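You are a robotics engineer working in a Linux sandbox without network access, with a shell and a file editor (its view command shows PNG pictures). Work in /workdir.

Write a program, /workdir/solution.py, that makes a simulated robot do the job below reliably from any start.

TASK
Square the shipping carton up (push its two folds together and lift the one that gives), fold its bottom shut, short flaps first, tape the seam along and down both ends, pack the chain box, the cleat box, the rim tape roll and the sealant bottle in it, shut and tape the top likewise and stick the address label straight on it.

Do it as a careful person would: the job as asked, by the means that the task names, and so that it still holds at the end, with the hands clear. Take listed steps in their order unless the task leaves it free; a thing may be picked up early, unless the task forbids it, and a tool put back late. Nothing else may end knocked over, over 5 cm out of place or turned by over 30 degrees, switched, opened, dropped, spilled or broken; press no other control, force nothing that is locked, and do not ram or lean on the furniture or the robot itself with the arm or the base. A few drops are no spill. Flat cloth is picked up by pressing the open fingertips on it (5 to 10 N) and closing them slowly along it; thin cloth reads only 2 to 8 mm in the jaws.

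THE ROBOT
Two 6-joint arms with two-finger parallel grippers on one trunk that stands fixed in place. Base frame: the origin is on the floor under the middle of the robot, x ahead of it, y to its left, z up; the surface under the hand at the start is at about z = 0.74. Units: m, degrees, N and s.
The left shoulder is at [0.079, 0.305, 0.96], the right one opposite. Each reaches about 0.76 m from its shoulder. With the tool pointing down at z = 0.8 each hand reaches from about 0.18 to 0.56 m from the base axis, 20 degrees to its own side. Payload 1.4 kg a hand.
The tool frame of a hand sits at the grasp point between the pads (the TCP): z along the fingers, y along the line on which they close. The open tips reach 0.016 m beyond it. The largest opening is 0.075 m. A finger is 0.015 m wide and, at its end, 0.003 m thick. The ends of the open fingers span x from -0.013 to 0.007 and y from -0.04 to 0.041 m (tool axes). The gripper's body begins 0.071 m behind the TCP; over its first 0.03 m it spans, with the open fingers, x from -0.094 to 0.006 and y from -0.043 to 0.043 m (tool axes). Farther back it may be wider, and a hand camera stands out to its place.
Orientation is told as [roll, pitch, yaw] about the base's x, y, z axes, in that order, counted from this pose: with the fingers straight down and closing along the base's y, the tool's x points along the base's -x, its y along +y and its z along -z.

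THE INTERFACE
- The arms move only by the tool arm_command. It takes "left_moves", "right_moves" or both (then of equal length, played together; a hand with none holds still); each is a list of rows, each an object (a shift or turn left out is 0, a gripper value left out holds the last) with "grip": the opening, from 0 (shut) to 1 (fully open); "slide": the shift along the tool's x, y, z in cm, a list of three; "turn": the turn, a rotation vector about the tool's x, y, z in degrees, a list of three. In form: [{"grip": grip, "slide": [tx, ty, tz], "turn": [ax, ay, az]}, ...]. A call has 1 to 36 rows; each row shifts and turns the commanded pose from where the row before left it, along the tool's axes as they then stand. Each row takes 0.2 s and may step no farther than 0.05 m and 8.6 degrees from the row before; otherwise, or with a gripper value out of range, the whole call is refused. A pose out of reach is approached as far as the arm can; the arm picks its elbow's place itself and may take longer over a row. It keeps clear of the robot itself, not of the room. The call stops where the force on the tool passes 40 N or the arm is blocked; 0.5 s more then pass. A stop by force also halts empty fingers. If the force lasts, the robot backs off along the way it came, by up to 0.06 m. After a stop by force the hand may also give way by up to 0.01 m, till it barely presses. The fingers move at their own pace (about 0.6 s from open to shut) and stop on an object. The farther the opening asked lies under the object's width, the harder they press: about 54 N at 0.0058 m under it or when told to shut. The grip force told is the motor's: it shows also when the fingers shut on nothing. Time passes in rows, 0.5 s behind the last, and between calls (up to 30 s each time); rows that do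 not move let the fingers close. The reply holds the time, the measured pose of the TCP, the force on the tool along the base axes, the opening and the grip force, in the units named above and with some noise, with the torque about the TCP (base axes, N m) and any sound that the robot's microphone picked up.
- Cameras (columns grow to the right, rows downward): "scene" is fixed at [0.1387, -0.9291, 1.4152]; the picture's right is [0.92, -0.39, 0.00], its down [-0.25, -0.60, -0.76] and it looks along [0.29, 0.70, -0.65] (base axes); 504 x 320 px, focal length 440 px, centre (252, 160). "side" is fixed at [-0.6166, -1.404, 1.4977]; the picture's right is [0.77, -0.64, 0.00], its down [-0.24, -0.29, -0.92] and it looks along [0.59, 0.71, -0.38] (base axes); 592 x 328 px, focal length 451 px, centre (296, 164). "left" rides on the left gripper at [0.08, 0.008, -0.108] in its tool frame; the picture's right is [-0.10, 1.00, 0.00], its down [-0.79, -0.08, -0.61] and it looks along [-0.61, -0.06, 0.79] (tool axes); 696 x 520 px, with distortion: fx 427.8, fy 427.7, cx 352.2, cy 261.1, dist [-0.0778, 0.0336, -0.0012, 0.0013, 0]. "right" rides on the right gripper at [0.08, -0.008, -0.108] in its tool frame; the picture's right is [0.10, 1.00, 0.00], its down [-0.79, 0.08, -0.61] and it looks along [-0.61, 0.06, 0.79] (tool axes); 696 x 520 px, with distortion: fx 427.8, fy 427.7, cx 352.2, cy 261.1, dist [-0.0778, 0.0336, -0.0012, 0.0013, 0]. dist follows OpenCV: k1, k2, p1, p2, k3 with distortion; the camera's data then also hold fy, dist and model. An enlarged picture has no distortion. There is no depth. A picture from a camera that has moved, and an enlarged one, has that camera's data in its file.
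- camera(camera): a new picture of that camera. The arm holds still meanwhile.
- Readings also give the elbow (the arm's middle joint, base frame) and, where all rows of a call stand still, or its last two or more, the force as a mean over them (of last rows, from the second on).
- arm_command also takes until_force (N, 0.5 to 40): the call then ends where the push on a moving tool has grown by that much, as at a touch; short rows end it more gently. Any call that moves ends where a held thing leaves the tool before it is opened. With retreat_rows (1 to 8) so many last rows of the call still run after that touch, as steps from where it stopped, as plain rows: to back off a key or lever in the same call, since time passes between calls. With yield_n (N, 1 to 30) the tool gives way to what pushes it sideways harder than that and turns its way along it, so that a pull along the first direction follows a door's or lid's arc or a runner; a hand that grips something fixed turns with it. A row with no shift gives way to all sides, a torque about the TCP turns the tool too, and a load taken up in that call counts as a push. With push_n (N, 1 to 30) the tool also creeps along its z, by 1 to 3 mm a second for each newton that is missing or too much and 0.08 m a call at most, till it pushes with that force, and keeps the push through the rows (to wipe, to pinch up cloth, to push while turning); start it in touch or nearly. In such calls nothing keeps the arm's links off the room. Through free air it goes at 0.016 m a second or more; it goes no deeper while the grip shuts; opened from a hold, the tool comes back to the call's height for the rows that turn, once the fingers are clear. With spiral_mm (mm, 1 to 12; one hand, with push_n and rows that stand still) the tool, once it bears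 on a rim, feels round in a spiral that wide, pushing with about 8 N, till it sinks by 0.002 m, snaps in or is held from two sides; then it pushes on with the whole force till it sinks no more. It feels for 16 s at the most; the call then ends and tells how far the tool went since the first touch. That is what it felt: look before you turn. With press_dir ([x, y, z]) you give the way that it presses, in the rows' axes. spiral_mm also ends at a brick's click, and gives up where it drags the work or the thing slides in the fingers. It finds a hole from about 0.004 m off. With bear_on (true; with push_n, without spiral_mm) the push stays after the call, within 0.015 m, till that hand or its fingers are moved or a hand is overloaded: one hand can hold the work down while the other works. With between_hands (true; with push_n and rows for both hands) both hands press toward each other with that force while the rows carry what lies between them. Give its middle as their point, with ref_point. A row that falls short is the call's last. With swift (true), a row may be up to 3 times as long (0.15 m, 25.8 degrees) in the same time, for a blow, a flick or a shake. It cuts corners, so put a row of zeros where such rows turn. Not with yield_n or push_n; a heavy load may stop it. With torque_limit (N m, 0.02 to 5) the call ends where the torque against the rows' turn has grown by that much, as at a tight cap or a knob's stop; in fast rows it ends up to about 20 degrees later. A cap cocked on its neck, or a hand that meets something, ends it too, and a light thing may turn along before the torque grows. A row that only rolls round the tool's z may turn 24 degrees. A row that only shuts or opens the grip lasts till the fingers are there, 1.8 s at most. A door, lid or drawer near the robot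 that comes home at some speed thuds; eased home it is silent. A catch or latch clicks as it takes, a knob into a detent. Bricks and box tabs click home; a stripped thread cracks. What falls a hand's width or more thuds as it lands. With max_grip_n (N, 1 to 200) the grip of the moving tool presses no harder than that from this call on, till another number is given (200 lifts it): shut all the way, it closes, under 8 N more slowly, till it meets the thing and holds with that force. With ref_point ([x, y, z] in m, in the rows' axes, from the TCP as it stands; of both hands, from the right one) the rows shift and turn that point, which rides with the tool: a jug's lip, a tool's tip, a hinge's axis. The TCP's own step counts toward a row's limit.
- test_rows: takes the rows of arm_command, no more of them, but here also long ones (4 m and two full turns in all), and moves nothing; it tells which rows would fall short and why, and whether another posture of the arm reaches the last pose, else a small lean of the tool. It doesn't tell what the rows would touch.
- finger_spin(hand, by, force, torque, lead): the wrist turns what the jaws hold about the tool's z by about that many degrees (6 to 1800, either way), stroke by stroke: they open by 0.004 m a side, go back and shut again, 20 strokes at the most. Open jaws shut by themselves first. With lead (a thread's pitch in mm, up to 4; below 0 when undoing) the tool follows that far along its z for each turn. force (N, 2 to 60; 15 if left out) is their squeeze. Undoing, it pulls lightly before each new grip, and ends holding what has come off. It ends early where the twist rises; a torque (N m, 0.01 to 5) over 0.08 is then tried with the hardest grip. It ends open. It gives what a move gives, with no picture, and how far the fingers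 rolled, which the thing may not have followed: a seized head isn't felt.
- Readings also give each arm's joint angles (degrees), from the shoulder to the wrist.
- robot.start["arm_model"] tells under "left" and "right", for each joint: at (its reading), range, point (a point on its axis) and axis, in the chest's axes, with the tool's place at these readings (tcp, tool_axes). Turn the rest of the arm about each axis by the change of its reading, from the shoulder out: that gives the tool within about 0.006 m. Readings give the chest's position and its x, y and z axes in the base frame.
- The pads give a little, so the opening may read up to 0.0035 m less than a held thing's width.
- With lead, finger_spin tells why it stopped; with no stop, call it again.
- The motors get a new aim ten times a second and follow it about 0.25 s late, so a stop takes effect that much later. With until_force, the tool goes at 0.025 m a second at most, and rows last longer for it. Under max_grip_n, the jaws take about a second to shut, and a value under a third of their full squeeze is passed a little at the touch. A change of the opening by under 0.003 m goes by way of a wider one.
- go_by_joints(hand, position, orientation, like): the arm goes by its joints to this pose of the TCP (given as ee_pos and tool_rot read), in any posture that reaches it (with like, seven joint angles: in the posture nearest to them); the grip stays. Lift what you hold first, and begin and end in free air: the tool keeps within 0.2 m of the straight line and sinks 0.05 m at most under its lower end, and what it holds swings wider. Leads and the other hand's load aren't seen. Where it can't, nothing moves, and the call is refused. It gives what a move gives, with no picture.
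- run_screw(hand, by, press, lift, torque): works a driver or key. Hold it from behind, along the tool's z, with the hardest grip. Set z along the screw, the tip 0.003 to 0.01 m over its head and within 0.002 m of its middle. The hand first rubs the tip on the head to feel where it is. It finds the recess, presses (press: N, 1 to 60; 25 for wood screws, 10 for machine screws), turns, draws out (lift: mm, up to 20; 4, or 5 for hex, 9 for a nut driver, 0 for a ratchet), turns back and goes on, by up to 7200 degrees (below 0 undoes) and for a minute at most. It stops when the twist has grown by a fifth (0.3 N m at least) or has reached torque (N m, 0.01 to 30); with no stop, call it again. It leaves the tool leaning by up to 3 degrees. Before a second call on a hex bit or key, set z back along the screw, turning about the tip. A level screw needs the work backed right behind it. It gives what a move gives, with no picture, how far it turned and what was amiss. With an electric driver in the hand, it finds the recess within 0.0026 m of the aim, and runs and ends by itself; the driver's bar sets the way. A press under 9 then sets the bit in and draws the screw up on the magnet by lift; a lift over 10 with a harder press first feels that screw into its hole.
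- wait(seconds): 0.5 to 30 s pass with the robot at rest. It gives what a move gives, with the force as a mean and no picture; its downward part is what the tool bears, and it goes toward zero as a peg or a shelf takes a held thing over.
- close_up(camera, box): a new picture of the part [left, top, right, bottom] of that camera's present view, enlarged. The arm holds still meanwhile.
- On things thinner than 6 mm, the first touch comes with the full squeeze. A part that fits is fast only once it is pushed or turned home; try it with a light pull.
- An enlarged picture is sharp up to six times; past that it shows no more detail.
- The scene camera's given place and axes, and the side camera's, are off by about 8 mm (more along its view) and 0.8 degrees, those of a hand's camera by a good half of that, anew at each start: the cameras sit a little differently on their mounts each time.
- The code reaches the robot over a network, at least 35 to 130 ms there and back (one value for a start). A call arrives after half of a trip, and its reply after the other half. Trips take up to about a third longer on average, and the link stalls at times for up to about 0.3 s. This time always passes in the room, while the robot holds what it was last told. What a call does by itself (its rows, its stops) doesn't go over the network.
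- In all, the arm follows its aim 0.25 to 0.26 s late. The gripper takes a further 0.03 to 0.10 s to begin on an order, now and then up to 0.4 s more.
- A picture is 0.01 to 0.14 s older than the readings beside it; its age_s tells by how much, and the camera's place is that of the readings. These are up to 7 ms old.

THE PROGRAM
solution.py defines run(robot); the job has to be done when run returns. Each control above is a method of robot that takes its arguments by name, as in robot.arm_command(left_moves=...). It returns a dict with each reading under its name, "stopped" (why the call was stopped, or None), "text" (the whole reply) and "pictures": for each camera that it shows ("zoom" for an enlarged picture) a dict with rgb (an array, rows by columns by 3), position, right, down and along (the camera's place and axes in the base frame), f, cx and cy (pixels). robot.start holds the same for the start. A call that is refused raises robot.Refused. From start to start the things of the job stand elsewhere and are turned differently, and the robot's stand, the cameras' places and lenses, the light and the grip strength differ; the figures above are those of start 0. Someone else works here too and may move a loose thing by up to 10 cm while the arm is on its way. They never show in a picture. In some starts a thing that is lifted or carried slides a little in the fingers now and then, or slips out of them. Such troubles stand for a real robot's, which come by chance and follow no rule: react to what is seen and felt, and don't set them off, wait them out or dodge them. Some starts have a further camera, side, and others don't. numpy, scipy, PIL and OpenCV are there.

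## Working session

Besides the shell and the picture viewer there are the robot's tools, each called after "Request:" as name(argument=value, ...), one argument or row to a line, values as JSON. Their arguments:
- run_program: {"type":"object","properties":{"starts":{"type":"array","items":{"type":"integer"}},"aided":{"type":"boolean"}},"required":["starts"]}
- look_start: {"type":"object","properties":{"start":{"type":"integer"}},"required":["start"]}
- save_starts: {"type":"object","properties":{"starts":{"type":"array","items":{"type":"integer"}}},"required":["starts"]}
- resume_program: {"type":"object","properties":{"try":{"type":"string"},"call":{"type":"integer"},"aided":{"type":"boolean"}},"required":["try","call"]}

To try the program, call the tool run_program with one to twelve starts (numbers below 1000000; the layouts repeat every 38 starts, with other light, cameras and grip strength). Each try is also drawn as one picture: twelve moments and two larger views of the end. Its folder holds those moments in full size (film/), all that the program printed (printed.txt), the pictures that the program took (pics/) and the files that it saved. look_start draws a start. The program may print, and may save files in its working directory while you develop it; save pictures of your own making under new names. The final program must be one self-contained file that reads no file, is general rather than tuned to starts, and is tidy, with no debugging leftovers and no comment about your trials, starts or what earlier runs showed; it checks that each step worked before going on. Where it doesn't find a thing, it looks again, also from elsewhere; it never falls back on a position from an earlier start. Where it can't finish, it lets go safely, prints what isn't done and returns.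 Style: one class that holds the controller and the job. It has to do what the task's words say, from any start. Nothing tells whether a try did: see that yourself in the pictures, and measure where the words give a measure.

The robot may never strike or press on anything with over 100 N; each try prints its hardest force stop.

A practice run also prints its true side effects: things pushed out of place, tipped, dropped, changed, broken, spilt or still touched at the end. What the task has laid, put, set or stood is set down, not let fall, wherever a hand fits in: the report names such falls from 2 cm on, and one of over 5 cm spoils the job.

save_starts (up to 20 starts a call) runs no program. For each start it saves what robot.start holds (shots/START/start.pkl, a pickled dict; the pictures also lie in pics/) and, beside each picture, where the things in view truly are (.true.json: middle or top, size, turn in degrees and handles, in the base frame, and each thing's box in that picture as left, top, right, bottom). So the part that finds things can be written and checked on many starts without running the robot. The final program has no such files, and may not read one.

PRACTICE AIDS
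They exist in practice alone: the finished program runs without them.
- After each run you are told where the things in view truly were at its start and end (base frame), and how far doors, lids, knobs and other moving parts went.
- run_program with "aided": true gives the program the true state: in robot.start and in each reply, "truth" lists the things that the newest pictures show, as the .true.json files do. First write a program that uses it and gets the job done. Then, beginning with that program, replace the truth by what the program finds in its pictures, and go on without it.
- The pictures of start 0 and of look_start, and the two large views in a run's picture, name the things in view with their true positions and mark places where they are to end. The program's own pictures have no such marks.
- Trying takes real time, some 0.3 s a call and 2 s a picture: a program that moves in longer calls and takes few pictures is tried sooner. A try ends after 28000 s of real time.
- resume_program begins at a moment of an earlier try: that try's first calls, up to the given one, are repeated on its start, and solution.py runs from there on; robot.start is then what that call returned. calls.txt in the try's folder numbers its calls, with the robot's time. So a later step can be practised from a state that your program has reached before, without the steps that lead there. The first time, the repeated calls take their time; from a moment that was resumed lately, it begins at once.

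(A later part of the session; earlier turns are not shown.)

```bash
cd /workdir && wc -l job.py && sed -n 1,420p job.py
```

```text
1407 job.py
"""Erects a shipping carton, tapes its bottom, packs it, tapes its top and labels it."""
import contextlib
import functools
import itertools
import math
from types import SimpleNamespace

import cv2
import numpy as np
from scipy.ndimage import gaussian_filter1d
from scipy.spatial.distance import cdist
from scipy.spatial.transform import Rotation

X, Y, Z = np.eye(3)
HANDS = ('left', 'right')
SIDE = {'left': 1, 'right': -1}
NONE = np.zeros(3)

# Arm: link lengths, joint ranges, joint stiffness (N m per radian) and how much each joint moves the hand.
UPPER, FORE, WRIST, PALM, ASIDE, CRANK = 0.264, 0.2521, 0.074, 0.1663, 0.044, 13.77
LOW = np.array([-148., -88, 2, -88, 2, -118])
HIGH = np.array([173., 118, 175, 88, 178, 118])
STIFFNESS = np.array([80., 80, 80, 10, 10, 10])
SWAY = np.array([1, 1, 0.8, 0.5, 0.4, 0.2])
TRAIL = 13.5
# Balls around the wrist's motor and the forearm: metres along the motor's axis, shares of the wrist and of the forearm, radius.
ARM_BALLS = np.array([[0.04, 0, 0, 0.035], [0.068, 0, 0, 0.035], *([0, 1, share / 5, 0.045] for share in range(6))])
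DOWN = np.diag([-1., 1, -1])
TIP = np.array([-0.003, 0, 0.016])

# Carton: half length and half width between the walls' middles, wall height, flap length.
LONG, SHORT, WALL, FLAP, BOARD = 0.105, 0.0765, 0.106, 0.075, 0.003
TABLE, CELL = 0.74, 0.005
SPOT, SEAM = np.array([0.41, -0.15, TABLE]), 135
HANDOVER = np.array([0.34, 0.05, TABLE])
FLAPS = (('left', False), ('right', False), ('left', True), ('right', True))

# How the hands lean (see tool, told from the seam) while they fold the flaps, by the flaps' angle.
SHORT_LEANS = {'left': {0: (-40, 0, 0), 100: (-48, 0, 0), 150: (-24, -2, 0)},
               'right': {0: (12, 33, 136), 100: (22, 18, 136), 135: (26, 16, 148), 150: (20, 15, 152)}}
LONG_LEANS = {'left': {0: (-46, -26, -26), 90: (-42, -22, -26)}, 'right': {0: (5, 48, 130), 90: (5, 47, 145)}}
PIVOT_LEANS = {'left': (-50, 0, -45), 'right': (24, 42, 0)}

# Standing up: share of the way and of the turn, lift, tilt of the carton, pitch of the hand.
STANDING_UP = ((0, 0, 0, 0, 30), (0.05, 0, 0, 15, 33), (0.25, 0.1, 0.01, 30, 42), (0.6, 0.5, 0.015, 42, 53),
               (1, 1, 0.012, 52, 63), (1, 1, 0, 62, 68), (1, 1, 0, 78, 74), (1, 1, 0, 90, 80))
# Laying down: the fingertips' place across the seam, their height, their squeeze and their distance from the walls.
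LAYING_DOWN = ((-0.04, 0.118, 0), (-0.04, 0.118, 6), (-0.03, 0.17, 6), (-0.015, 0.2, 6), (0.015, 0.195, 6), (0.03, 0.116, 6),
               (0.03, 0.118, 0), (0.03, 0.13, 0, 0.03))

# Goods: half sizes, weight, and how far under their top the fingertips take them.
GOODS = {'chain box': (np.array([0.0525, 0.025, 0.014]), 2, 0.014), 'cleat box': (np.array([0.035, 0.0225, 0.013]), 0.8, 0.013),
         'rim tape roll': (np.array([0.028, 0.028, 0.0135]), 0.3, 0.013), 'sealant bottle': (np.array([0.018, 0.018, 0.037]), 0.6, 0.032)}
# How they go in: the fingertips' place along and across the seam, the hand's lean and turn, and the grip's offset from the middle.
PACKING = {'chain box': (0.036, 0.022, 15, -13, -0.003), 'cleat box': (-0.058, 0.008, 18, 175, 0),
           'rim tape roll': (0.043, -0.04, 6, 83, 0.001), 'sealant bottle': (-0.012, -0.048, 3, 88, 0.001)}

# Tape gun, in its own axes (x from the handle to the roller, z up as it lies): where it is held, its roller and its bulk.
GUN_GRASP, ROLLER, ROLLER_RADIUS = np.array([-0.07, -0.017, 0]), np.array([0.1415, -0.051, 0]), 0.012
GUN_SAG = 0.0085
GUN_HOLD = Rotation.from_euler('xy', [180, -25], degrees=True).as_matrix()
GUN_BALLS = np.array([[-0.14, -0.017, 0, 0.02], [-0.11, -0.017, 0, 0.02], [-0.04, -0.017, 0, 0.02], [0.036, 0.009, 0, 0.058],
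                      [0.1, -0.025, 0, 0.03], [0.1415, -0.051, -0.016, 0.015], [0.1415, -0.051, 0.016, 0.015]])

# Label: the fingertips' distance from its middle and their height, as they peel it off and as they lay it on.
PEELING = ((0.082, 0.005), (0.057, 0), (0.042, 0), (0.045, 0.01), (0.052, 0.04), (0.062, 0.09))
LAYING = ((0.011, 0.09), (0.011, 0.07), (0.024, 0.055), (0.034, 0.035), (0.039, 0.011))

# Colours: hue angle and its leeway, and half of the usual strength, in the plane of log(red / green) and log(blue / green).
COLOURS = {'brown': (-55, 20, 0.26), 'yellow': (-79, 12, 0.7), 'red': (-3, 25, 0.55), 'blue': (140, 28, 0.4), 'green': (-150, 30, 0.35)}
# How far a camera's model may be off: joints (degrees), mount (mm and degrees) and the arm's base (mm).
ARM_DOUBT = np.array([0.4, 0.6, 0.5, 2.5, 1.5, 3, 0.8, 0.5, 1.5, 0.3, 0.3, 0.3, 6, 6, 6])
FIXED_DOUBT = np.array([0, 0, 0, 0, 0, 0, 10, 10, 10, 0.7, 0.7, 0.7, 0, 0, 0])
# How far a thing's pose may be off when it stands on the table.
DOUBT = np.array([0.02, 0.02, 0.001, 10, 0, 0, 0, 5, 0.002, 4, 4, 4, 4])


def unit(v):
    return np.asarray(v, float) / math.hypot(*v)


def sin(degrees):
    return math.sin(math.radians(degrees))


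def cos(degrees):
    return math.cos(math.radians(degrees))


def heading(azimuth):
    return np.array([cos(azimuth), sin(azimuth), 0.])


def azimuth(v):
    return math.degrees(math.atan2(v[1], v[0]))


def wrap(angle, period=360):
    return (angle + period / 2) % period - period / 2


def cross(a, b):
    return np.array([a[1] * b[2] - a[2] * b[1], a[2] * b[0] - a[0] * b[2], a[0] * b[1] - a[1] * b[0]])


def spin(vector):
    """Rotation matrix for a rotation vector in degrees."""
    return cv2.Rodrigues(np.radians(np.asarray(vector, float)))[0]


def turn(axis, degrees):
    return spin(unit(axis) * degrees)


def turn_between(a, b):
    """Rotation vector, in degrees and in the axes of a, that takes frame a to frame b."""
    return Rotation.from_matrix(a.T @ b).as_rotvec(degrees=True)


def frame(z, x):
    z = unit(z)
    x = unit(x - z * np.dot(x, z))
    return np.array([x, cross(z, x), z]).T


def tool(bearing, along, across, camera):
    """Tool axes: the fingers lean along a bearing and to the right of it; the camera's side is turned from it."""
    lean = heading(bearing) * along + heading(bearing - 90) * across
    return spin(cross(lean, Z)) @ frame(-Z, heading(bearing + camera))


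def blend(table, key):
    """The row of a table {key: values} at this key, interpolated."""
    return [np.interp(key, list(table), column) for column in zip(*table.values())]


def forward(hand, q):
    """Joint points, joint axes, TCP and tool axes for six joint angles."""
    side = SIDE[hand]
    out = heading(-side * q[0])
    across = np.array([-out[1], out[0], 0])
    upper, fore, wrist = (out * sin(a) + Z * cos(a) for a in (q[1], q[1] + q[2] - CRANK, q[1] + q[2] + q[3]))
    base = np.array([0.06, 0.3 * side, 0.96])
    shoulder = base + 0.02 * out
    elbow = shoulder + UPPER * upper
    pitch = elbow + FORE * fore
    yaw = pitch + WRIST * wrist
    axis = cross(across, wrist)
    z = wrist * sin(q[4]) - side * across * cos(q[4])
    x = axis * cos(q[5]) - side * cross(z, axis) * sin(q[5])
    return (np.array([base, shoulder, elbow, pitch, yaw, yaw]),
            np.array([-side * Z, across, across, across, -side * axis, -side * z]),
            yaw + PALM * z + ASIDE * x, np.array([x, cross(z, x), z]).T)


def inverse(hand, tcp, axes):
    """Joint angles for a pose of the TCP, and how many degrees they keep from their limits."""
    side = SIDE[hand]
    x, z = axes[:, 0], axes[:, 2]
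    yaw = tcp - ASIDE * x - PALM * z - [0.06, 0.3 * side, 0.96]
    out = unit([yaw[0], yaw[1], 0])
    across = np.array([-out[1], out[0], 0])
    wrist = unit(z - across * (z @ across))
    pitch = yaw - WRIST * wrist
    ahead, up = pitch @ out - 0.02, pitch[2]
    span = math.hypot(ahead, up)
    bend = math.degrees(math.acos(min(max((span ** 2 - UPPER ** 2 - FORE ** 2) / (2 * UPPER * FORE), -1), 1)))
    lean = azimuth([up, ahead]) - azimuth([UPPER + FORE * cos(bend), FORE * sin(bend)])
    axis = cross(across, wrist)
    q = np.array([-side * azimuth(out), lean, bend + CRANK, wrap(azimuth([wrist[2], wrist @ out]) - lean - bend - CRANK),
                  90 + side * azimuth([z @ wrist, z @ across]), -side * azimuth([axis @ x, cross(axis, x) @ z])])
    return q, min(*(q - LOW), *(HIGH - q), bend - 15 - 1000 * max(span - UPPER - FORE, 0))


def hand_balls(opening):
    """Balls (x, y, z, radius in tool axes) that fill the gripper; the first 30 are the fingers."""
    balls = []
    for s in (1, -1):
        y = s * opening / 2
        balls += [np.linspace([0.001, y + s * 0.005, -0.004, 0.004], [-0.006, y + s * 0.012, -0.065, 0.012], 5),
                  np.linspace([-0.03, y + s * 0.005, 0, 0.004], [-0.088, y + s * 0.012, -0.055, 0.012], 6),
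                  [[-0.04, y + s * 0.012, -0.05, 0.012]], [[x, y + s * 0.002, z, 0.002] for x, z in ((0.003, 0.014), (-0.009, 0.014), (-0.017, 0.008))]]
    balls += [np.linspace([-0.012, y, -0.075, 0.016], [-0.083, y, -0.075, 0.016], 4) for y in (-0.03, 0, 0.03)]
    balls += [np.linspace([-0.046, 0, -0.11, 0.031], [-0.046, 0, -0.18, 0.031], 3), [[-0.085, 0, -0.098, 0.016]],
              np.linspace([0, 0, -0.124, 0.007], [0.06, 0, -0.124, 0.007], 4), [[0.085, 0, -0.121, 0.02]]]
    return np.vstack(balls)


def arm_balls(hand, q, held):
    """The balls of the hand (held, in tool axes), the wrist and the forearm in the base frame."""
    points, joint_axes, tcp, axes = forward(hand, q)
    balls = np.concatenate([held, ARM_BALLS])
    balls[:len(held), :3] = tcp + held[:, :3] @ axes.T
    balls[len(held):, :3] = points[4] + ARM_BALLS[:, :3] @ [SIDE[hand] * joint_axes[4], points[3] - points[4], points[2] - points[3]]
    return balls


def box_gaps(balls, boxes):
    """How far each ball is from the nearest of the boxes (centres, axes, half sizes)."""
    centres, axes, halves = boxes
    out = np.abs(axes.transpose(0, 2, 1) @ (balls[:, :3].T - centres[..., None])) - halves[..., None]
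    return (np.sqrt((np.maximum(out, 0) ** 2).sum(1)) + np.minimum(out.max(1), 0)).min(0) - balls[:, 3]


def ball_gap(a, b):
    return (cdist(a[:, :3], b[:, :3]) - a[:, 3:] - b[:, 3]).min()


def hidden(points, eye, boxes):
    """Which of the points one of the boxes hides from an eye."""
    rays = points[:, None] + unit(eye - points.mean(0)) * np.arange(0.012, min(np.linalg.norm(eye - points[0]), 0.3), 0.012)[:, None]
    return box_gaps(np.insert(rays.reshape(-1, 3), 3, 0.004, axis=1), boxes).reshape(len(points), -1).min(1) < 0


def block(x, y, z):
    return np.array(list(itertools.product(x, y, z)), float)


def drum(radius, z, x=0., y=0.):
    return np.array([[x + radius * cos(a), y + radius * sin(a), end] for end in z for a in range(0, 360, 20)])


def flat_shape():
    """The flat carton from the middle of its lower long wall; x runs to the right fold."""
    layers = (((-0.105, 0.105), 0.128, 0), ((0.105, 0.255), 0.124, 0.0035), ((-0.105, 0.045), 0.124, 0.0045), ((0.045, 0.255), 0.128, 0.0095))
    return [part for (a, b), tip, z in layers
            for part in (block((a, b), (-0.053, 0.053), (z, z + BOARD)), block((a + BOARD, b - BOARD), (-tip, tip), (z, z + BOARD)))], []


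def carton_shape(foot, skew, sway, *angles):
    """The open carton on flaps of length foot, x along the seam; angles of the left and right short and long flaps."""
    ends, sides = X * LONG, (Y * cos(skew) + X * sin(skew)) * SHORT
    corners = np.array([ends * a * (1 + BOARD / 2 / LONG) + sides * b * (1 + BOARD / 2 / SHORT) for a in (1, -1) for b in (1, -1)])
    top = Y * sway + Z * (foot + WALL + 0.001)
    parts = [np.vstack([corners, corners + Y * sway + Z * foot, corners + top])]
    for angle, out, edge, low in zip(angles, (ends, -ends, -sides, sides), (sides, sides, ends, ends), (0.004, 0.004, 0, 0)):
        along, normal = Z * cos(angle) - unit(out) * sin(angle), unit(out) * cos(angle) + Z * sin(angle)
        parts.append(top - Z * low + out + block((-1, 1), (0, FLAP), (-BOARD / 2, BOARD / 2)) @ np.array([edge - unit(edge) * BOARD, along, normal]))
    return parts, []


def bottle_shape():
    return ([drum(0.0105, (0.023, 0.037)), drum(0.018, (0.005, 0.011)), drum(0.018, (-0.031, -0.026))],
            [drum(0.018, (-0.037, -0.031)), drum(0.018, (-0.026, 0.005)), np.vstack([drum(0.018, (0.011, 0.015)), drum(0.011, [0.023])])])


def finger_shape(opening):
    blade = [[0.005, 0, 0.016], [0.005, 0.0025, 0.016], [-0.0055, 0, 0.014], [-0.048, 0, -0.035], [0.007, 0.008, -0.02], [0.007, 0, -0.047]]
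    wedge = [[0.007, 0, 0.003], [0.006, 0.0305, -0.068], [0.006, 0, -0.068], [-0.06, 0, -0.068]]
    return [(np.array(part) + Y * opening / 2) * [1, side, 1] for part in (blade, wedge) for side in (1, -1)], []


LABEL = block((-0.038, 0.038), (-0.057, 0.057), [0])
# What can be found in pictures: its colour, and a function that gives its convex parts of that colour and its other parts.
SHAPES = {
    'flat carton': ('brown', flat_shape), 'carton': ('brown', carton_shape), 'sealant bottle': ('green', bottle_shape),
    'fingers': ('black', finger_shape), 'card': ('white', lambda: ([block((0, 0.306), (-0.21, 0.21), (-0.003, 0))], [])),
    'chain box': ('blue', lambda: ([block(*np.outer(GOODS['chain box'][0], (-1, 1)))], [])),
    'cleat box': ('red', lambda: ([block(*np.outer(GOODS['cleat box'][0], (-1, 1)))], [])),
    'rim tape roll': ('yellow', lambda: ([drum(0.028, (-0.0135, 0.0135))], [])),
    'tape gun': ('red', lambda: ([block((-0.1535, -0.026), (-0.028, -0.006), (-0.018, 0.018)), drum(0.034, (0.024, 0.026), 0.036, 0.009)],
                                 [drum(0.055, (-0.025, 0.024), 0.036, 0.009)])),
    'address label': ('white', lambda: ([LABEL], [block((-0.06, 0.06), (-0.034, 0.084), (-0.075, 0))])),
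    'loose label': ('white', lambda: ([LABEL], []))}


def axes_of(pose):
    """A pose is x, y, z, yaw, pitch and roll, and then whatever else the thing's shape depends on."""
    return spin(Z * pose[3]) @ spin(Y * pose[4]) @ spin(X * pose[5])


def solids(name, pose):
    """The corners of a thing's parts in the base frame, and for each part its range of them and whether it has the thing's colour."""
    painted, plain = SHAPES[name][1](*pose[6:])
    ends = np.cumsum([0, *map(len, painted + plain)])
    return pose[:3] + np.vstack(painted + plain) @ axes_of(pose).T, [(a, b, i < len(painted)) for i, (a, b) in enumerate(zip(ends, ends[1:]))]


def bounds(name, pose):
    """Boxes (centre, axes, half sizes) that enclose a thing's parts."""
    boxes = []
    if name == 'carton':
        top = pose[6] + WALL
        for angle, out, width in zip(pose[9:], (X * LONG, -X * LONG, -Y * SHORT, Y * SHORT), (SHORT, SHORT, LONG, LONG)):
            along = Z * cos(angle) - unit(out) * sin(angle)
            boxes += [(out + Z * top / 2, frame(Z, out), np.array([BOARD, width, top / 2])),
                      (out + Z * top + along * FLAP / 2, frame(along, unit(out) + Z), np.array([BOARD, width, FLAP / 2]))]
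    else:
        parts = sum(SHAPES[name][1](), [])
        boxes = [((part.max(0) + part.min(0)) / 2, np.eye(3), np.ptp(part, axis=0) / 2)
                 for part in (parts if len(parts) < 4 else [np.vstack(parts)])]
    axes = axes_of(pose)
    return [(pose[:3] + axes @ centre, axes @ own, half) for centre, own, half in boxes]


def stack(boxes):
    return [np.array(part) for part in zip(*boxes)]


def goods_balls(name, pose):
    """Balls that roughly fill one of the goods."""
    half = GOODS[name][0]
    return np.insert(pose[:3] + block(*np.outer(half - min(half), (-1, 0, 1))) @ axes_of(pose).T, 3, min(half), axis=1)


def pixels(view, place, points):
    """Where points show in a view whose camera has this place and these axes."""
    seen = (points - place[0]) @ place[1]
    x, y = np.moveaxis(seen[..., :2] / np.maximum(seen[..., 2:], 0.01), -1, 0)
    k1, k2, p1, p2 = view.distortion
    r = np.minimum(x * x + y * y, 2)
    gain = 1 + k1 * r + k2 * r * r
    return np.stack([x * gain + 2 * p1 * x * y + p2 * (r + 2 * np.minimum(x * x, 2)),
                     y * gain + 2 * p2 * x * y + p1 * (r + 2 * np.minimum(y * y, 2))], -1) * view.focal + view.centre


def sample(image, spots):
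    """The image at these places (rows of them); nothing outside it."""
    return cv2.remap(image, spots.astype(np.float32), None, cv2.INTER_LINEAR)


def paint(image, spots, value):
    cv2.fillConvexPoly(image, cv2.convexHull(np.clip(spots * 16, -1e6, 1e6).round().astype(np.int32)), value, shift=4)


def render(size, spots, corners, parts, eye):
    """A picture with 2 where a thing shows its colour, 1 where it shows its other parts and 0 elsewhere."""
    image = np.zeros(size, np.uint8)
    for a, b, painted in sorted(parts, key=lambda part: -np.linalg.norm(corners[part[0]:part[1]].mean(0) - eye)):
        paint(image, spots[a:b], 1 + painted)
    return image


def colour_map(view, colour):
    """From 0 to 1, how much each pixel has this colour."""
    if colour == 'black':
        return np.clip(1.3 - 1.3 * view.rgb.mean(2, dtype=np.float32) / view.brightness, 0, 1)
    if colour == 'white':
        return np.clip(0.5 + np.log(view.rgb.mean(2, dtype=np.float32) / view.brightness + 0.01), 0, 1)
    hue, leeway, half = COLOURS[colour]
    red, blue = view.tint.astype(np.float32)
    along, aside = red * float(cos(hue)) + blue * float(sin(hue)), blue * float(cos(hue)) - red * float(sin(hue))
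    return np.clip(along / (2 * half), 0, 1) * np.clip(3 - 2.5 * np.abs(aside) / (np.abs(along) * float(np.radians(leeway)) + 0.03), 0, 1)


Trouble = RuntimeError


class Packer:
    """The controller of both arms and the steps of the job."""

    def __init__(self, robot):
        self.robot = robot
        self.reading = robot.start
        self.errors = {camera: np.zeros(15) for camera in robot.start['pictures']}
        self.mount = dict.fromkeys(HANDS, NONE)
        self.point = {hand: TIP for hand in HANDS}
        self.load = {hand: (0, NONE) for hand in HANDS}
        self.cargo = {hand: np.zeros((0, 4)) for hand in HANDS}
        self.things = {}
        self.fixtures = [(np.array([0.6, 0, TABLE - 0.05]), np.eye(3), np.array([0.45, 1.5, 0.05]))]
        self.lenses = {}
        self.front = self.bare = self.gun_home = None
        self.adrift = set()
        self.heard = ''
        self.random = np.random.default_rng(0)
        self.sent = {hand: self.read_pose(hand) for hand in HANDS}
        self.goal = {hand: (*self.pose(hand), NONE) for hand in HANDS}

    # ---- arms ----

    def call(self, control, **arguments):
        try:
            reply = getattr(self.robot, control)(**arguments)
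        except self.robot.Refused as refusal:
            raise Trouble(f'the robot refused a move: {refusal}') from refusal
        self.heard += ''.join(line for line in reply.get('text', '').splitlines() if 'heard' in line)
        if 'left_ee_pos' in reply:
            self.reading = reply
        return reply

    def read_pose(self, hand):
        turned = Rotation.from_euler('xyz', self.reading[hand + '_tool_rot'], degrees=True)
        return np.array(self.reading[hand + '_ee_pos']), turned.as_matrix() @ DOWN

    def opening(self, hand):
        return self.reading[hand + '_grip_width']

    def joints(self, hand):
        return inverse(hand, *self.read_pose(hand))[0] + self.errors[hand][:6]

    def place(self, hand, q):
        """Working point and tool axes at these joint angles."""
        _, _, tcp, axes = forward(hand, q)
        return tcp + self.errors[hand][12:] / 1000 + axes @ self.point[hand], axes

    def pose(self, hand):
        return self.place(hand, self.joints(hand))

    def solve(self, hand, point, axes):
        return inverse(hand, point - axes @ self.point[hand] - self.errors[hand][12:] / 1000, axes)

    def margin(self, hand, poses):
        return min(self.solve(hand, *pose[:2])[1] for pose in poses)

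    def work_with(self, hand, point):
        """Makes another point, given in tool axes, the one that poses refer to."""
        at, axes, force = self.goal[hand]
        self.goal[hand] = (at + axes @ (point - self.point[hand]), axes, force)
        self.point[hand] = point

    def levers(self, hand, q):
        """Joint torques per newton at the working point, and those that bear the load."""
        points, joint_axes, tcp, axes = forward(hand, q)
        weight, centre = self.load[hand]
        return (np.cross(joint_axes, tcp + axes @ self.point[hand] - points),
                np.cross(joint_axes, tcp + axes @ centre - points)[:, 2] * weight)

    def aim(self, hand, point, axes, force):
        """The pose to command so that the soft joints hold the hand here, pressing with force."""
```

```bash
cd /workdir && sed -n 420,905p job.py
```

```text
        """The pose to command so that the soft joints hold the hand here, pressing with force."""
        q, _ = self.solve(hand, point, axes)
        levers, bearing = self.levers(hand, q)
        q = q - self.errors[hand][:6] + np.clip(np.degrees((levers @ force + bearing) / STIFFNESS), -TRAIL, TRAIL)
        return forward(hand, np.clip(q, LOW + 1, HIGH - 1))[2:]

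    def felt(self, hand):
        """The force with which the hand presses, from how far its joints trail the command."""
        q = self.joints(hand)
        levers, bearing = self.levers(hand, q)
        trail = inverse(hand, *self.sent[hand])[0] + self.errors[hand][:6] - q
        trust = 1 / np.array([0.4, 0.6, 0.6, 0.12, 0.08, 0.05])
        return np.linalg.lstsq(levers * trust[:, None], (np.radians(trail) * STIFFNESS - bearing) * trust, rcond=None)[0]

    @staticmethod
    def between(starts, ends, step, swing):
        """Cuts the ways of the hands from one pose and force to the next into equally many pieces."""
        turns = {hand: turn_between(starts[hand][1], ends[hand][1]) for hand in ends}
        count = max(max(np.linalg.norm(ends[hand][0] - starts[hand][0]) / step, np.linalg.norm(turns[hand]) / swing,
                        np.linalg.norm(ends[hand][2] - starts[hand][2]) / 3) for hand in ends)
        count = max(int(np.ceil(count - 1e-6)), 1)
        return [{hand: (starts[hand][0] * (1 - a) + ends[hand][0] * a,
                        starts[hand][1] @ spin(turns[hand] * a),
                        starts[hand][2] * (1 - a) + ends[hand][2] * a) for hand in ends}
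                for a in np.arange(1, count + 1) / count]

    def move(self, ways, step=0.03, swing=7, grip=None, **options):
        """Plays lists of (point, axes, force) for one or both hands."""
        rows = {hand: [] for hand in ways}
        for stage in zip(*ways.values()):
            ends = {hand: (np.asarray(s[0], float), s[1], np.asarray(s[2], float) if len(s) > 2 else NONE)
                    for hand, s in zip(ways, stage)}
            for piece in self.between(self.goal, ends, step, swing):
                self.goal.update(piece)
                aims = {hand: (*self.aim(hand, *piece[hand]), NONE) for hand in ways}
                for row in self.between({hand: (*self.sent[hand], NONE) for hand in ways}, aims, 0.049, 8.5):
                    for hand, (tcp, axes, _) in row.items():
                        before, before_axes = self.sent[hand]
                        rows[hand].append({'slide': (before_axes.T @ (tcp - before) * 100).tolist(),
                                           'turn': turn_between(before_axes, axes).tolist()})
                        self.sent[hand] = tcp, axes
        for hand, opening in (grip or {}).items():
            rows[hand][0]['grip'] = opening
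        for first in range(0, max(map(len, rows.values())), 36):
            moves = {hand + '_moves': rows[hand][first:first + 36] for hand in ways}
            self.command(**moves, **options)

    def command(self, **arguments):
        stopped = self.call('arm_command', **arguments)['stopped']
        if stopped:
            self.recover()
            raise Trouble(f'the arms stopped: {stopped}')

    def recover(self):
        """After a stop, works out from the motors' effort where the hands are now commanded to be."""
        self.call('wait', seconds=1)
        self.adrift = set(HANDS)
        for hand in HANDS:
            q = inverse(hand, *self.read_pose(hand))[0]
            points, joint_axes, tcp, _ = forward(hand, q)
            effort = (np.cross(joint_axes, tcp - points) @ self.reading[hand + '_wrist_force']
                      + joint_axes @ self.reading[hand + '_ft_torque'])
            self.sent[hand] = forward(hand, q - np.degrees(effort / STIFFNESS))[2:]
            self.goal[hand] = (*self.pose(hand), self.felt(hand))

    def go(self, hand, point, axes=None, force=NONE, **options):
        self.move({hand: [(point, self.goal[hand][1] if axes is None else axes, force)]}, **options)

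    def shift(self, hand, by, **options):
        point, axes, force = self.goal[hand]
        self.go(hand, point + by, axes, force, **options)

    def lag(self, hand, way):
        """How far the hand lags behind its goal along this way, and the force that would make up for it."""
        lag = (self.goal[hand][0] - self.pose(hand)[0]) @ way
        return lag, lag / np.sum((self.levers(hand, self.joints(hand))[0] @ way) ** 2 / STIFFNESS)

    def settle(self, hand, within=0.002):
        """Makes up for sag and friction till the hand is where it is meant to be."""
        for _ in range(3):
            point, axes, force = self.goal[hand]
            miss = point - self.pose(hand)[0]
            if not within < np.linalg.norm(miss) < 0.03:
                break
            levers = self.levers(hand, self.joints(hand))[0]
            self.go(hand, point, axes, force + np.linalg.solve(levers.T @ (levers / STIFFNESS[:, None]), miss))

    def grip(self, hand, opening, **options):
        self.command(**{hand + '_moves': [{'grip': opening}]}, **options)

    def obstacles(self, *but):
        return stack(self.fixtures + [box for name, pose in self.things.items() if name not in but for box in bounds(name, pose)])

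    def body(self, hand, opening=None):
        return np.vstack([hand_balls(self.opening(hand) if opening is None else opening), self.cargo[hand]])

    def balls(self, hand, q, body):
        return arm_balls(hand, q, body) + [*self.errors[hand][12:] / 1000, 0]

    def other_arm(self, hand):
        other = HANDS[hand == 'left']
        return self.balls(other, self.solve(other, *self.goal[other][:2])[0], self.body(other))

    def fit(self, hand, poses, body, boxes):
        """How well the hand fits at these poses: in millimetres of room or degrees of reach, whichever is less."""
        solved = [self.solve(hand, *pose[:2]) for pose in poses]
        margin = min(margin for _, margin in solved) - 4
        if margin < 0:
            return margin - 50
        return min(margin, *(box_gaps(self.balls(hand, q, body), boxes).min() * 1000 for q, _ in solved))

    def route(self, hand, end, opening):
        """Joint angles along a way from the hand's goal to the joint angles end that keeps clear of everything."""
        def room(q):
            balls = self.balls(hand, q, body)
            return min(box_gaps(balls, boxes).min(), ball_gap(balls, other)), balls[0, :3]

        def clear(way, wanted):
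            for q in way[self.random.permutation(len(way))]:
                gap, at = room(q)
                if gap < min(wanted, *(g - 0.002 + 0.25 * np.linalg.norm(at - p) for g, p in ends)):
                    return False
            return True

        def through(knots):
            return np.vstack([np.linspace(a, b, 2 + int(np.abs((b - a) * SWAY).max() / 1.5))[1:] for a, b in zip(knots, knots[1:])])

        body, boxes, other = self.body(hand, opening), self.obstacles(), self.other_arm(hand)
        start = self.solve(hand, *self.goal[hand][:2])[0]
        ends = [room(start), room(end)]
        for wanted in (0.03, 0.015, 0.005):
            best, shortest = None, np.inf
            for attempt in range(1500):
                stops = [[], [0.5], [0.1, 0.9], [0.05, 0.5, 0.95]][attempt and 1 + attempt % 3]
                spread = min(0.03 * attempt + 2, 25) / SWAY
                knots = [start, *(np.clip(start + (end - start) * a + self.random.normal(0, spread * min(a, 1 - a) ** 0.5),
                                          LOW + [8, 8, 30, 8, 12, 8], HIGH - [8, 8, 8, 8, 12, 8]) for a in stops), end]
                length = np.linalg.norm(np.diff(knots, axis=0) * SWAY, axis=1).sum()
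                if length < shortest and clear(through(knots), wanted):
                    best, shortest, found = through(knots), length, attempt
                if best is not None and (found == 0 or attempt > found + 150):
                    break
            if best is not None:
                return best
        raise Trouble(f'the {hand} arm finds no clear way')

    def travel(self, hand, point, axes, grip=None, **options):
        """Goes through free air to this pose."""
        end, margin = self.solve(hand, np.asarray(point, float), axes)
        if margin < -3:
            raise Trouble(f'the {hand} arm cannot reach far enough')
        way = self.route(hand, end, None if grip is None else max(grip * 0.075, self.opening(hand)))
        self.move({hand: [self.place(hand, q) for q in way[::-2][::-1]]}, step=0.045, swing=8,
                  grip=None if grip is None else {hand: grip}, **options)
        if hand in self.adrift or np.linalg.norm(self.pose(hand)[0] - point) > 0.02:
            tcp, axes = self.sent[hand]
            self.call('go_by_joints', hand=hand, position=tcp.tolist(),
                      orientation=Rotation.from_matrix(axes @ DOWN).as_euler('xyz', degrees=True).tolist())
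            self.adrift.discard(hand)

    def rest(self, hand):
        """Takes the hand off to its side, out of the other's way and out of the cameras' sight."""
        self.work_with(hand, TIP)
        point = np.array([0.05, 0.58 * SIDE[hand], 0.98])
        if hand in self.adrift or np.linalg.norm(self.goal[hand][0] - point) > 0.01:
            self.travel(hand, point, tool(90 * SIDE[hand], 0, 0, 180))

    # ---- seeing ----

    def camera_place(self, view, errors=None):
        errors = self.errors[view.camera] if errors is None else errors
        if view.joints is None:
            return view.position + errors[6:9] / 1000, spin(errors[9:12]) @ view.axes
        _, _, tcp, axes = forward(view.camera, view.joints + errors[:6])
        return tcp + errors[12:] / 1000 + axes @ (view.position + errors[6:9] / 1000), axes @ spin(errors[9:12]) @ view.axes

    def view_of(self, camera, picture):
        """A picture made ready for measuring: its lens, its place, what the robot hides in it and its colours."""
        view = SimpleNamespace(
            camera=camera, rgb=picture['rgb'], position=np.array(picture['position']), joints=None, boxes=None,
            axes=Rotation.from_matrix(np.column_stack([picture[k] for k in ('right', 'down', 'along')])).as_matrix(),
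            focal=np.array([picture['f'], picture.get('fy', picture['f'])]), centre=np.array([picture['cx'], picture['cy']]) - 0.5,
            distortion=picture.get('dist', [0] * 4)[:4], free=np.full(picture['rgb'].shape[:2], 255, np.uint8))
        if camera in HANDS:
            tcp, axes = self.read_pose(camera)
            view.position, view.axes = (view.position - tcp) @ axes + self.mount[camera], axes.T @ view.axes
            for part in finger_shape(self.opening(camera))[0]:
                paint(view.free, pixels(view, (view.position, view.axes), part), 0)
            view.joints, view.free = inverse(camera, tcp, axes)[0], cv2.erode(view.free, np.ones((9, 9)))
            view.free[round(len(view.free) * 0.77):] = 0
        place = self.camera_place(view)
        rim = np.array([place[1] @ heading(a) for a in range(0, 360, 45)])
        for hand in set(HANDS) - {camera}:
            q = self.joints(hand)
            balls = self.balls(hand, q, hand_balls(self.opening(hand)))
            for group in *np.split(balls, [15, 30, 42, 46, 51, 53]), np.c_[forward(hand, q)[0][1:3], [0.05] * 2]:
                group = group[(group[:, :3] - place[0]) @ place[1][:, 2] > 0.02]
                if len(group):
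                    paint(view.free, pixels(view, place, (group[:, None, :3] + (group[:, 3, None, None] + 0.008) * rim).reshape(-1, 3)), 0)
        logs = np.log(cv2.GaussianBlur(view.rgb.astype(np.float32), (0, 0), 0.7) + 5)
        tint = np.array([logs[..., 0] - logs[..., 1], logs[..., 2] - logs[..., 1]])
        grey = (np.hypot(*tint) < 0.27) & (view.free > 0) & (logs[..., 1] > 3.7) & (logs.max(2) < 5.5)
        view.tint = (tint - np.median(tint[:, grey], axis=1)[:, None, None] if grey.any() else tint).astype(np.float16)
        spots = pixels(view, place, block(np.arange(0.32, 0.58, 0.005), np.arange(-0.6, 0.5, 0.005), [TABLE]))[None]
        table = sample(view.rgb, spots)[sample(grey.astype(np.uint8), spots) > 0]
        view.brightness = float(np.median(table if len(table) > 50 else view.rgb))
        return view

    def search(self, name, guess, views, reach, turns):
        """The pose near a guess, shifted within reach and turned, at which the thing's colours match the views best."""
        corners = solids(name, guess)[0]
        size = np.linalg.norm(corners - guess[:3], axis=1).max()
        cell = max(size / 25, 0.003)
        height, half = (corners[:, 2].max() * 2 + corners[:, 2].min()) / 3, int((size * 1.5 + 0.02) / cell)
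        steps = np.arange(-half - int(reach / cell), half + int(reach / cell) + 1) * cell
        plane = block(guess[0] + steps, guess[1] + steps, [height]).reshape(len(steps), -1, 3)
        scores = np.zeros((len(turns), len(steps) - 2 * half, len(steps) - 2 * half))
        for view in views:
            place = self.camera_place(view)
            spots = pixels(view, place, plane)
            seen = (sample(colour_map(view, SHAPES[name][0]), spots) - 0.3) * (sample(view.free, spots) > 200)
            for score, by in zip(scores, turns):
                corners, parts = solids(name, np.r_[guess[:3], guess[3] + by, guess[4:]])
                rays = corners - place[0]
                shadow = place[0] + rays * (height - place[0][2]) / np.minimum(rays[:, 2:], -0.02)
                image = render((2 * half + 1,) * 2, (shadow - guess[:3])[:, 1::-1] / cell + half, corners, parts, place[0])
                inside = (image == 2).astype(np.float32)
                around = np.maximum(cv2.dilate(inside, np.ones((7, 7))), image == 1) - inside
                weights = inside / max(inside.sum(), 1) - 0.6 * around / max(around.sum(), 1)
                score += cv2.matchTemplate(seen.astype(np.float32), weights.astype(np.float32), cv2.TM_CCORR)
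        k, i, j = np.unravel_index(scores.argmax(), scores.shape)
        return np.r_[guess[0] + steps[i + half], guess[1] + steps[j + half], guess[2], guess[3] + turns[k], guess[4:]]

    def sight(self, name, pose, view, reach):
        """Finds the thing's outline in a view, within reach (metres) of where this pose would put it."""
        place = self.camera_place(view)
        corners, parts = solids(name, pose)
        spots = pixels(view, place, corners)
        scale = view.focal[0] / np.linalg.norm(pose[:3] - place[0])
        image = render(view.free.shape, spots, corners, parts, place[0])
        pieces = [(0, 1, 0.5)]
        for a, b, _ in (part for part in parts if part[2]):
            hull = a + cv2.convexHull(spots[a:b].astype(np.float32), returnPoints=False)[:, 0]
            for i, j in zip(hull, np.roll(hull, -1)):
                count = int(min(np.linalg.norm(spots[j] - spots[i]) / 7 + 0.7, 60))
                pieces += [(i, j, (k + 0.5) / count) for k in range(count)]
        first, second, share = (np.array(column) for column in zip(*pieces))
< truncated lines 248-255 >
...5], [2]]) == 2
        free = sample(view.free, lines) > 250
        visible = shown[:, 0] & ~shown[:, 1] & free[:, np.abs(steps) <= 3].all(1)
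        if view.boxes is not None and visible.any():
            visible[visible] = ~hidden(mix[visible] @ corners, place[0], view.boxes)
        slope = -gaussian_filter1d(sample(colour_map(view, SHAPES[name][0]), lines), 2, axis=1, order=1, mode='nearest')
        slope *= cv2.erode(free.astype(np.uint8), np.ones((1, 7))) * (np.abs(steps) <= span)
        best = np.clip((slope * np.exp(-0.5 * (steps / span) ** 2)).argmax(1), 2, len(steps) - 3)
        peak = np.take_along_axis(slope, best[:, None] + np.arange(-2, 3), 1).clip(1e-9) ** 2
        found = visible & (peak[:, 2] > 0.035 ** 2)
        at = at + normals * (steps[best] + peak @ np.arange(-2, 3) / peak.sum(1) / 2)[:, None]
        return SimpleNamespace(view=view, mix=mix[found], at=at[found], normals=normals[found], visible=visible.sum(),
                               noise=max(span / 5, 0.0008 * scale, 0.7))

    def adjust(self, name, pose, guess, doubt, sights, cameras=()):
        """Fits the pose, and the models of these cameras, to outlines; gives the pose, its uncertainty and the share that fits."""
        def misses(values):
            errors = {**self.errors, **dict(zip(cameras, values[len(pose):].reshape(-1, 15)))}
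            corners = solids(name, values[:len(pose)])[0]
            return np.concatenate([((pixels(s.view, self.camera_place(s.view, errors[s.view.camera]), s.mix @ corners) - s.at)
                                    * s.normals).sum(1) / s.noise for s in sights])

        values = np.concatenate([pose, *(self.errors[camera] for camera in cameras)])
        usual = np.r_[guess, np.zeros(15 * len(cameras))]
        spread = np.concatenate([doubt, *(ARM_DOUBT if camera in HANDS else FIXED_DOUBT for camera in cameras)])
        units = np.diag(spread)[spread > 0]
        for lenience in (30, 8, 3, 1.5) if cameras else (3, 1.5):
            miss = misses(values)
            slopes = np.array([misses(values + 0.001 * u) - miss for u in units]) / 0.001
            weights = 0.2 / (1 + (miss / lenience) ** 2) ** 2
            spreads = np.linalg.inv(slopes * weights @ slopes.T + np.eye(len(units)))
            values = values - spreads @ (slopes @ (weights * miss) + (values - usual)[spread > 0] / spread[spread > 0]) @ units
        self.errors.update(zip(cameras, values[len(pose):].reshape(-1, 15)))
        share = (np.abs(misses(values)) < 2).sum() / max(sum(s.visible for s in sights), 12)
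        return values[:len(pose)], np.sqrt(np.diag(units.T @ spreads @ units))[:len(pose)], share

    def refine(self, name, guess, doubt, views, reaches=(0.012, 0.006, 0.003)):
        pose = guess
        for reach in reaches:
            pose, unsure, share = self.adjust(name, pose, guess, doubt, [self.sight(name, pose, view, reach) for view in views])
        return pose, unsure, share

    def find_fingers(self, hand, picture):
        """Works out from where its own fingers show how a hand's camera sits on its mount."""
        view = self.view_of(hand, picture)
        view.joints, view.free[:round(len(view.free) * 0.74)] = None, 255
        pose, _, share = self.refine('fingers', np.r_[np.zeros(6), self.opening(hand)], np.r_[[0.005] * 3, np.zeros(4)], [view],
                                     (0.015, 0.012, 0.006, 0.003, 0.002, 0.001))
        self.mount[hand] = self.mount[hand] - pose[:3]
        return share

    def calibrate(self, pose, views):
        """Works out from views of the flat carton how the arms and cameras differ from what they tell."""
        name, doubt, sights = 'flat carton', np.array([0.05, 0.05, 0, 10, 0, 0]), []
        for view in views:
            own = self.search(name, pose, [view], 0.06, range(-10, 11, 2))
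            own, _, share = self.refine(name, own, np.array([0.02, 0.02, 0.01, 3, 3, 3]), [view], (0.02, 0.012, 0.006, 0.003))
            if share > 0.5:
                sights.append(self.sight(name, own, view, 0.003))
        for _ in range(2):
            pose, _, share = self.adjust(name, pose, pose, doubt, sights, tuple(self.errors))
            sights = [self.sight(name, pose, view, 0.004) for view in views]
        return pose, share

    # ---- looking for things ----

    def picture(self, hand):
        return self.view_of(hand, self.call('camera', camera=hand)['pictures'][hand])

    def overviews(self, points):
        """Enlarged pictures of these points from the fixed cameras."""
        views = []
        for camera in sorted(set(self.lenses) - set(HANDS)):
            lens = self.lenses[camera]
            spots, size = pixels(lens, self.camera_place(lens), points), np.array(lens.free.shape[::-1])
            if ((spots > 0) & (spots < size)).all(1).any():
                half = size * np.clip(1.25 * max(np.ptp(spots, axis=0) / size), 0.2, 1) / 2
                middle = np.clip((spots.max(0) + spots.min(0)) / 2, half, size - half)
                box = np.r_[middle - half, middle + half].round().astype(int).tolist()
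                views.append(self.view_of(camera, self.call('close_up', camera=camera, box=box)['pictures']['zoom']))
        return views

    def peer(self, hand, points, others=(), but=None):
        """Pictures these points from a place that is clear of everything and unlike those of the other views."""
        lens, body, other = self.lenses[hand], self.body(hand, 0.075), self.other_arm(hand)
        boxes, screens, middle = self.obstacles(), self.obstacles(but), (points.max(0) + points.min(0)) / 2
        now, taken = self.solve(hand, *self.goal[hand][:2])[0], [view.joints for view in others if view.camera == hand]
        near, options = 0.17 + 0.4 * np.linalg.norm(np.ptp(points, axis=0)), []
        for slant, bearing, roll, tilt, distance in self.random.uniform([0, 0, 0, 8, near], [60, 360, 360, 22, near + 0.15], (1500, 5)):
            ray = heading(bearing) * sin(slant) - Z * cos(slant)
            eye, camera = middle - ray * distance, frame(ray, heading(roll)) @ turn(X, -tilt)
            axes = camera @ lens.axes.T
            pose = eye + axes @ (self.point[hand] - lens.position), axes
            q, margin = self.solve(hand, *pose)
            if margin > 10:
                shown = (sample(lens.free, pixels(lens, (eye, camera), points)[None]) > 0).mean()
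                novelty = min([70, *(np.linalg.norm((q - old) * SWAY ** 0.5) for old in taken)])
                options.append((shown + 0.008 * novelty - 0.0015 * np.linalg.norm((q - now) * SWAY), q, pose, eye))
        best = None, -np.inf
        for worth, q, pose, eye in sorted(options, key=lambda option: -option[0]):
            balls = self.balls(hand, q, body)
            if worth > best[1] and min(box_gaps(balls, boxes).min(), ball_gap(balls, other) - 0.02) > 0.035:
                worth -= hidden(points + Z * 0.005, eye, screens).mean() + (ball_gap(np.linspace([*middle, 0.03], [*eye, 0], 12), other) < 0)
                best = max(best, (pose, worth), key=lambda option: option[1])
        if best[0] is None:
            return []
        self.travel(hand, *best[0], grip=1)
        return [self.picture(hand)]

    def find(self, name, views, guesses, reach=0.12, swing=180):
        """Looks for a thing in these views, around the guesses at its pose, and notes where it is; tells whether it was found."""
        round_, found = name in ('rim tape roll', 'sealant bottle'), []
        for view in views:
            view.boxes = self.obstacles(name)
        for guess in guesses:
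            upright = round_ and not guess[4]
            doubt = DOUBT[:len(guess)] * np.where(np.arange(len(guess)) == 3, not upright, 1)
            searched = self.search(name, guess, views, reach, [0] if upright else range(-swing, swing + 1, 6))
            if np.linalg.norm(searched[:2] - guess[:2]) > 0.04:
                searched = self.search(name, searched, views, 0.04, [0] if upright else range(-6, 7, 3))
            found += [self.refine(name, start, doubt, views) for start in (guess, searched)]
        pose, unsure, share = max(found, key=lambda fit: fit[2] - (max(fit[1][:2]) > 0.003))
        if share < 0.55 or max(unsure[:2]) > 0.003:
            return False
        self.things[name] = pose
        return True

    def look_for(self, name, guesses=None, swing=180):
        """Finds a thing that may have moved, from more and more places."""
        guesses, views = guesses or [self.things[name]], []
        points = solids(name, guesses[0])[0]
        points = points[::len(points) // 30 + 1]
        hands = ['right'] if name == 'tape gun' else HANDS if 'carton' in name else [HANDS[bool(guesses[0][1] < -0.1)]]
        for hand in set(HANDS) - set(hands):
            self.rest(hand)
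        for attempt in range(4):
            around = points + (points - guesses[0][:3]) * [1, 1, 0] * attempt * 0.04 / np.abs(points - guesses[0][:3]).max()
            for hand in hands:
                views += self.peer(hand, around, views, name)
            if attempt % 2 == 0:
                views += self.overviews(around)
            if views and self.find(name, views, guesses, 0.12 + 0.1 * attempt, swing):
                return self.things[name]
        raise Trouble(f'the {name} is not to be found')

    def glance(self, name, hand):
        """Finds a thing once more from where the hand is about to take it, and gives that as a turn and a shift of the hand."""
        before = self.things[name]
        if not self.find(name, [self.picture(hand)], [before], 0.015, 6):
            raise Trouble(f'the {name} is not where it was')
        after = self.things[name]
        turned = turn(Z, after[3] - before[3])
        return lambda point, axes: (np.r_[after[:2], before[2]] + turned @ (point - before[:3]), turned @ axes)

    def check_unmoved(self, name):
        """Makes sure that the carton is still there, now that the hands have come."""
        pose, boxes = self.things[name], self.obstacles(name)
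        views = [self.picture(hand) for hand in HANDS] + self.overviews(solids(name, pose)[0])
        for view in views:
            view.boxes = boxes
        seen, _, share = self.refine(name, pose, DOUBT[:len(pose)] / 3, views)
        if share < 0.4 or np.linalg.norm(seen[:2] - pose[:2]) > 0.008:
            raise Trouble(f'the {name} is not where it was')

    def map_table(self, views):
        """Finds the table's front edge, and how far each spot of it is from things that are none of the job's."""
        cells = block(np.arange(0, 1, CELL), np.arange(-0.8, 0.8, CELL), [TABLE]).reshape(round(1 / CELL), -1, 3)
        bare, steps = np.zeros(cells.shape[:2], bool), []
        for view in views:
            spots = pixels(view, self.camera_place(view), cells)
            seen = sample(view.free, spots) > 250
            logs = np.log(sample(view.rgb, spots) + 5.)
            tint = np.hypot(*(sample(part.astype(np.float32), spots) for part in view.tint))
            bare |= seen & (tint < 0.1) & (np.abs(logs.mean(2) - np.log(view.brightness + 5) + 0.1) < 0.35)
            steps.append(np.where(seen[2:] & seen[:-2], np.abs(logs[2:] - logs[:-2]).max(2).clip(0, 0.25), np.nan))
        steps, rows = np.array(steps), np.arange(round(0.1 / CELL), round(0.36 / CELL))
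        self.front = (1 + rows[(np.nansum(steps, (0, 2)) / (np.isfinite(steps).sum((0, 2)) + 100))[rows].argmax()]) * CELL
        boxes = stack(box for name, pose in self.things.items() for box in bounds(name, pose))
        known = np.array([box_gaps(np.insert(row + Z * 0.01, 3, 0.02, axis=1), boxes) < 0 for row in cells])
        bare = cv2.morphologyEx((bare | known | (cells[..., 0] < self.front + 0.015)).astype(np.uint8), cv2.MORPH_CLOSE, np.ones((3, 3)))
        self.bare = cv2.distanceTransform(bare, cv2.DIST_L2, 5) * CELL

    def clutter_gap(self, balls):
        """How far those of the balls that are low over the table keep from other people's things."""
        low = balls[balls[:, 2] - balls[:, 3] < TABLE + 0.035]
        return (sample(self.bare, (low[None, :, 1::-1] + [0.8, 0]) / CELL)[0] - low[:, 3]).min() if len(low) else 1

    def survey(self):
        """Pictures the table from many places, calibrates the arms and cameras, and finds everything."""
        pictures = self.robot.start['pictures']
        for hand in HANDS:
            self.find_fingers(hand, pictures[hand])
        self.lenses = {camera: self.view_of(camera, picture) for camera, picture in pictures.items()}
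        views = list(self.lenses.values())
        flat = self.search('flat carton', np.array([0.45, -0.2, TABLE, -90, 0, 0]), views, 0.25, range(-60, 61, 6))
        corners = solids('flat carton', flat)[0][::3]
        table, behind = self.fixtures[0], np.array([corners[:, 0].max(), 0, TABLE, 0, -60, 0])
        self.fixtures = [(table[0] + Z * 0.08, *table[1:]), *(bounds('card', behind + np.r_[Y * y, NONE])[0] for y in (-0.4, 0, 0.4))]
        self.rest('left')
        for _ in range(5):
            views += self.peer('right', corners, views)
        views += self.peer('right', block((0.33, 0.63), flat[1] - np.array([0.25, 0.45]), [TABLE]), views)
        self.rest('right')
        views += self.overviews(corners) + self.overviews(block((0.3, 0.8), (-0.6, 0.4), (TABLE, TABLE + 0.1)))
        for _ in range(4):
            views += self.peer('left', corners, views)
        for y in (0.2, 0.35, 0.5):
            views += self.peer('left', block((0.3, 0.45, 0.6), flat[1] + y + np.array([-0.1, 0.1]), [TABLE]), views)
        flat, share = self.calibrate(flat, views)
        if share < 0.5:
            raise Trouble('the flat carton is not to be found')
        self.goal = {hand: (*self.pose(hand), NONE) for hand in HANDS}
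        self.things['flat carton'] = flat
        card = behind + np.r_[0.03, flat[1] - 0.05, 0, NONE]
        if not self.find('card', views[4:], [card + np.r_[Y * y, NONE] for y in (-0.1, 0, 0.1)], 0.1, 0):
            self.things['card'] = card
        self.fixtures = [table, *(bounds('card', self.things['card'] + np.r_[Y * y, NONE])[0] for y in (0.72,))]
        guesses = {'tape gun': ([0.48, flat[1] - 0.4, TABLE + 0.029, 0, 0, 0], 0.2, 180),
                   'address label': ([0.55, flat[1] + 0.27, TABLE + 0.075, -90, 0, 0], 0.22, 60),
                   **{name: ([0.45, flat[1] + 0.3, TABLE + half[2], 0, 0, 0], 0.26, 90) for name, (half, _, _) in GOODS.items()}}
        for name, (guess, reach, swing) in guesses.items():
            if not self.find(name, views[4:], [np.array(guess)], reach, swing):
                self.look_for(name, [np.array(guess)], swing)
        self.map_table(views)

    # ---- the carton ----

    @property
    def carton(self):
        """The standing carton: the middle of its top, and the bearing of its seam."""
        pose = self.things['carton']
        return np.r_[pose[:2], TABLE + pose[6] + WALL] + heading(pose[3] + 90) * pose[8], pose[3]
```

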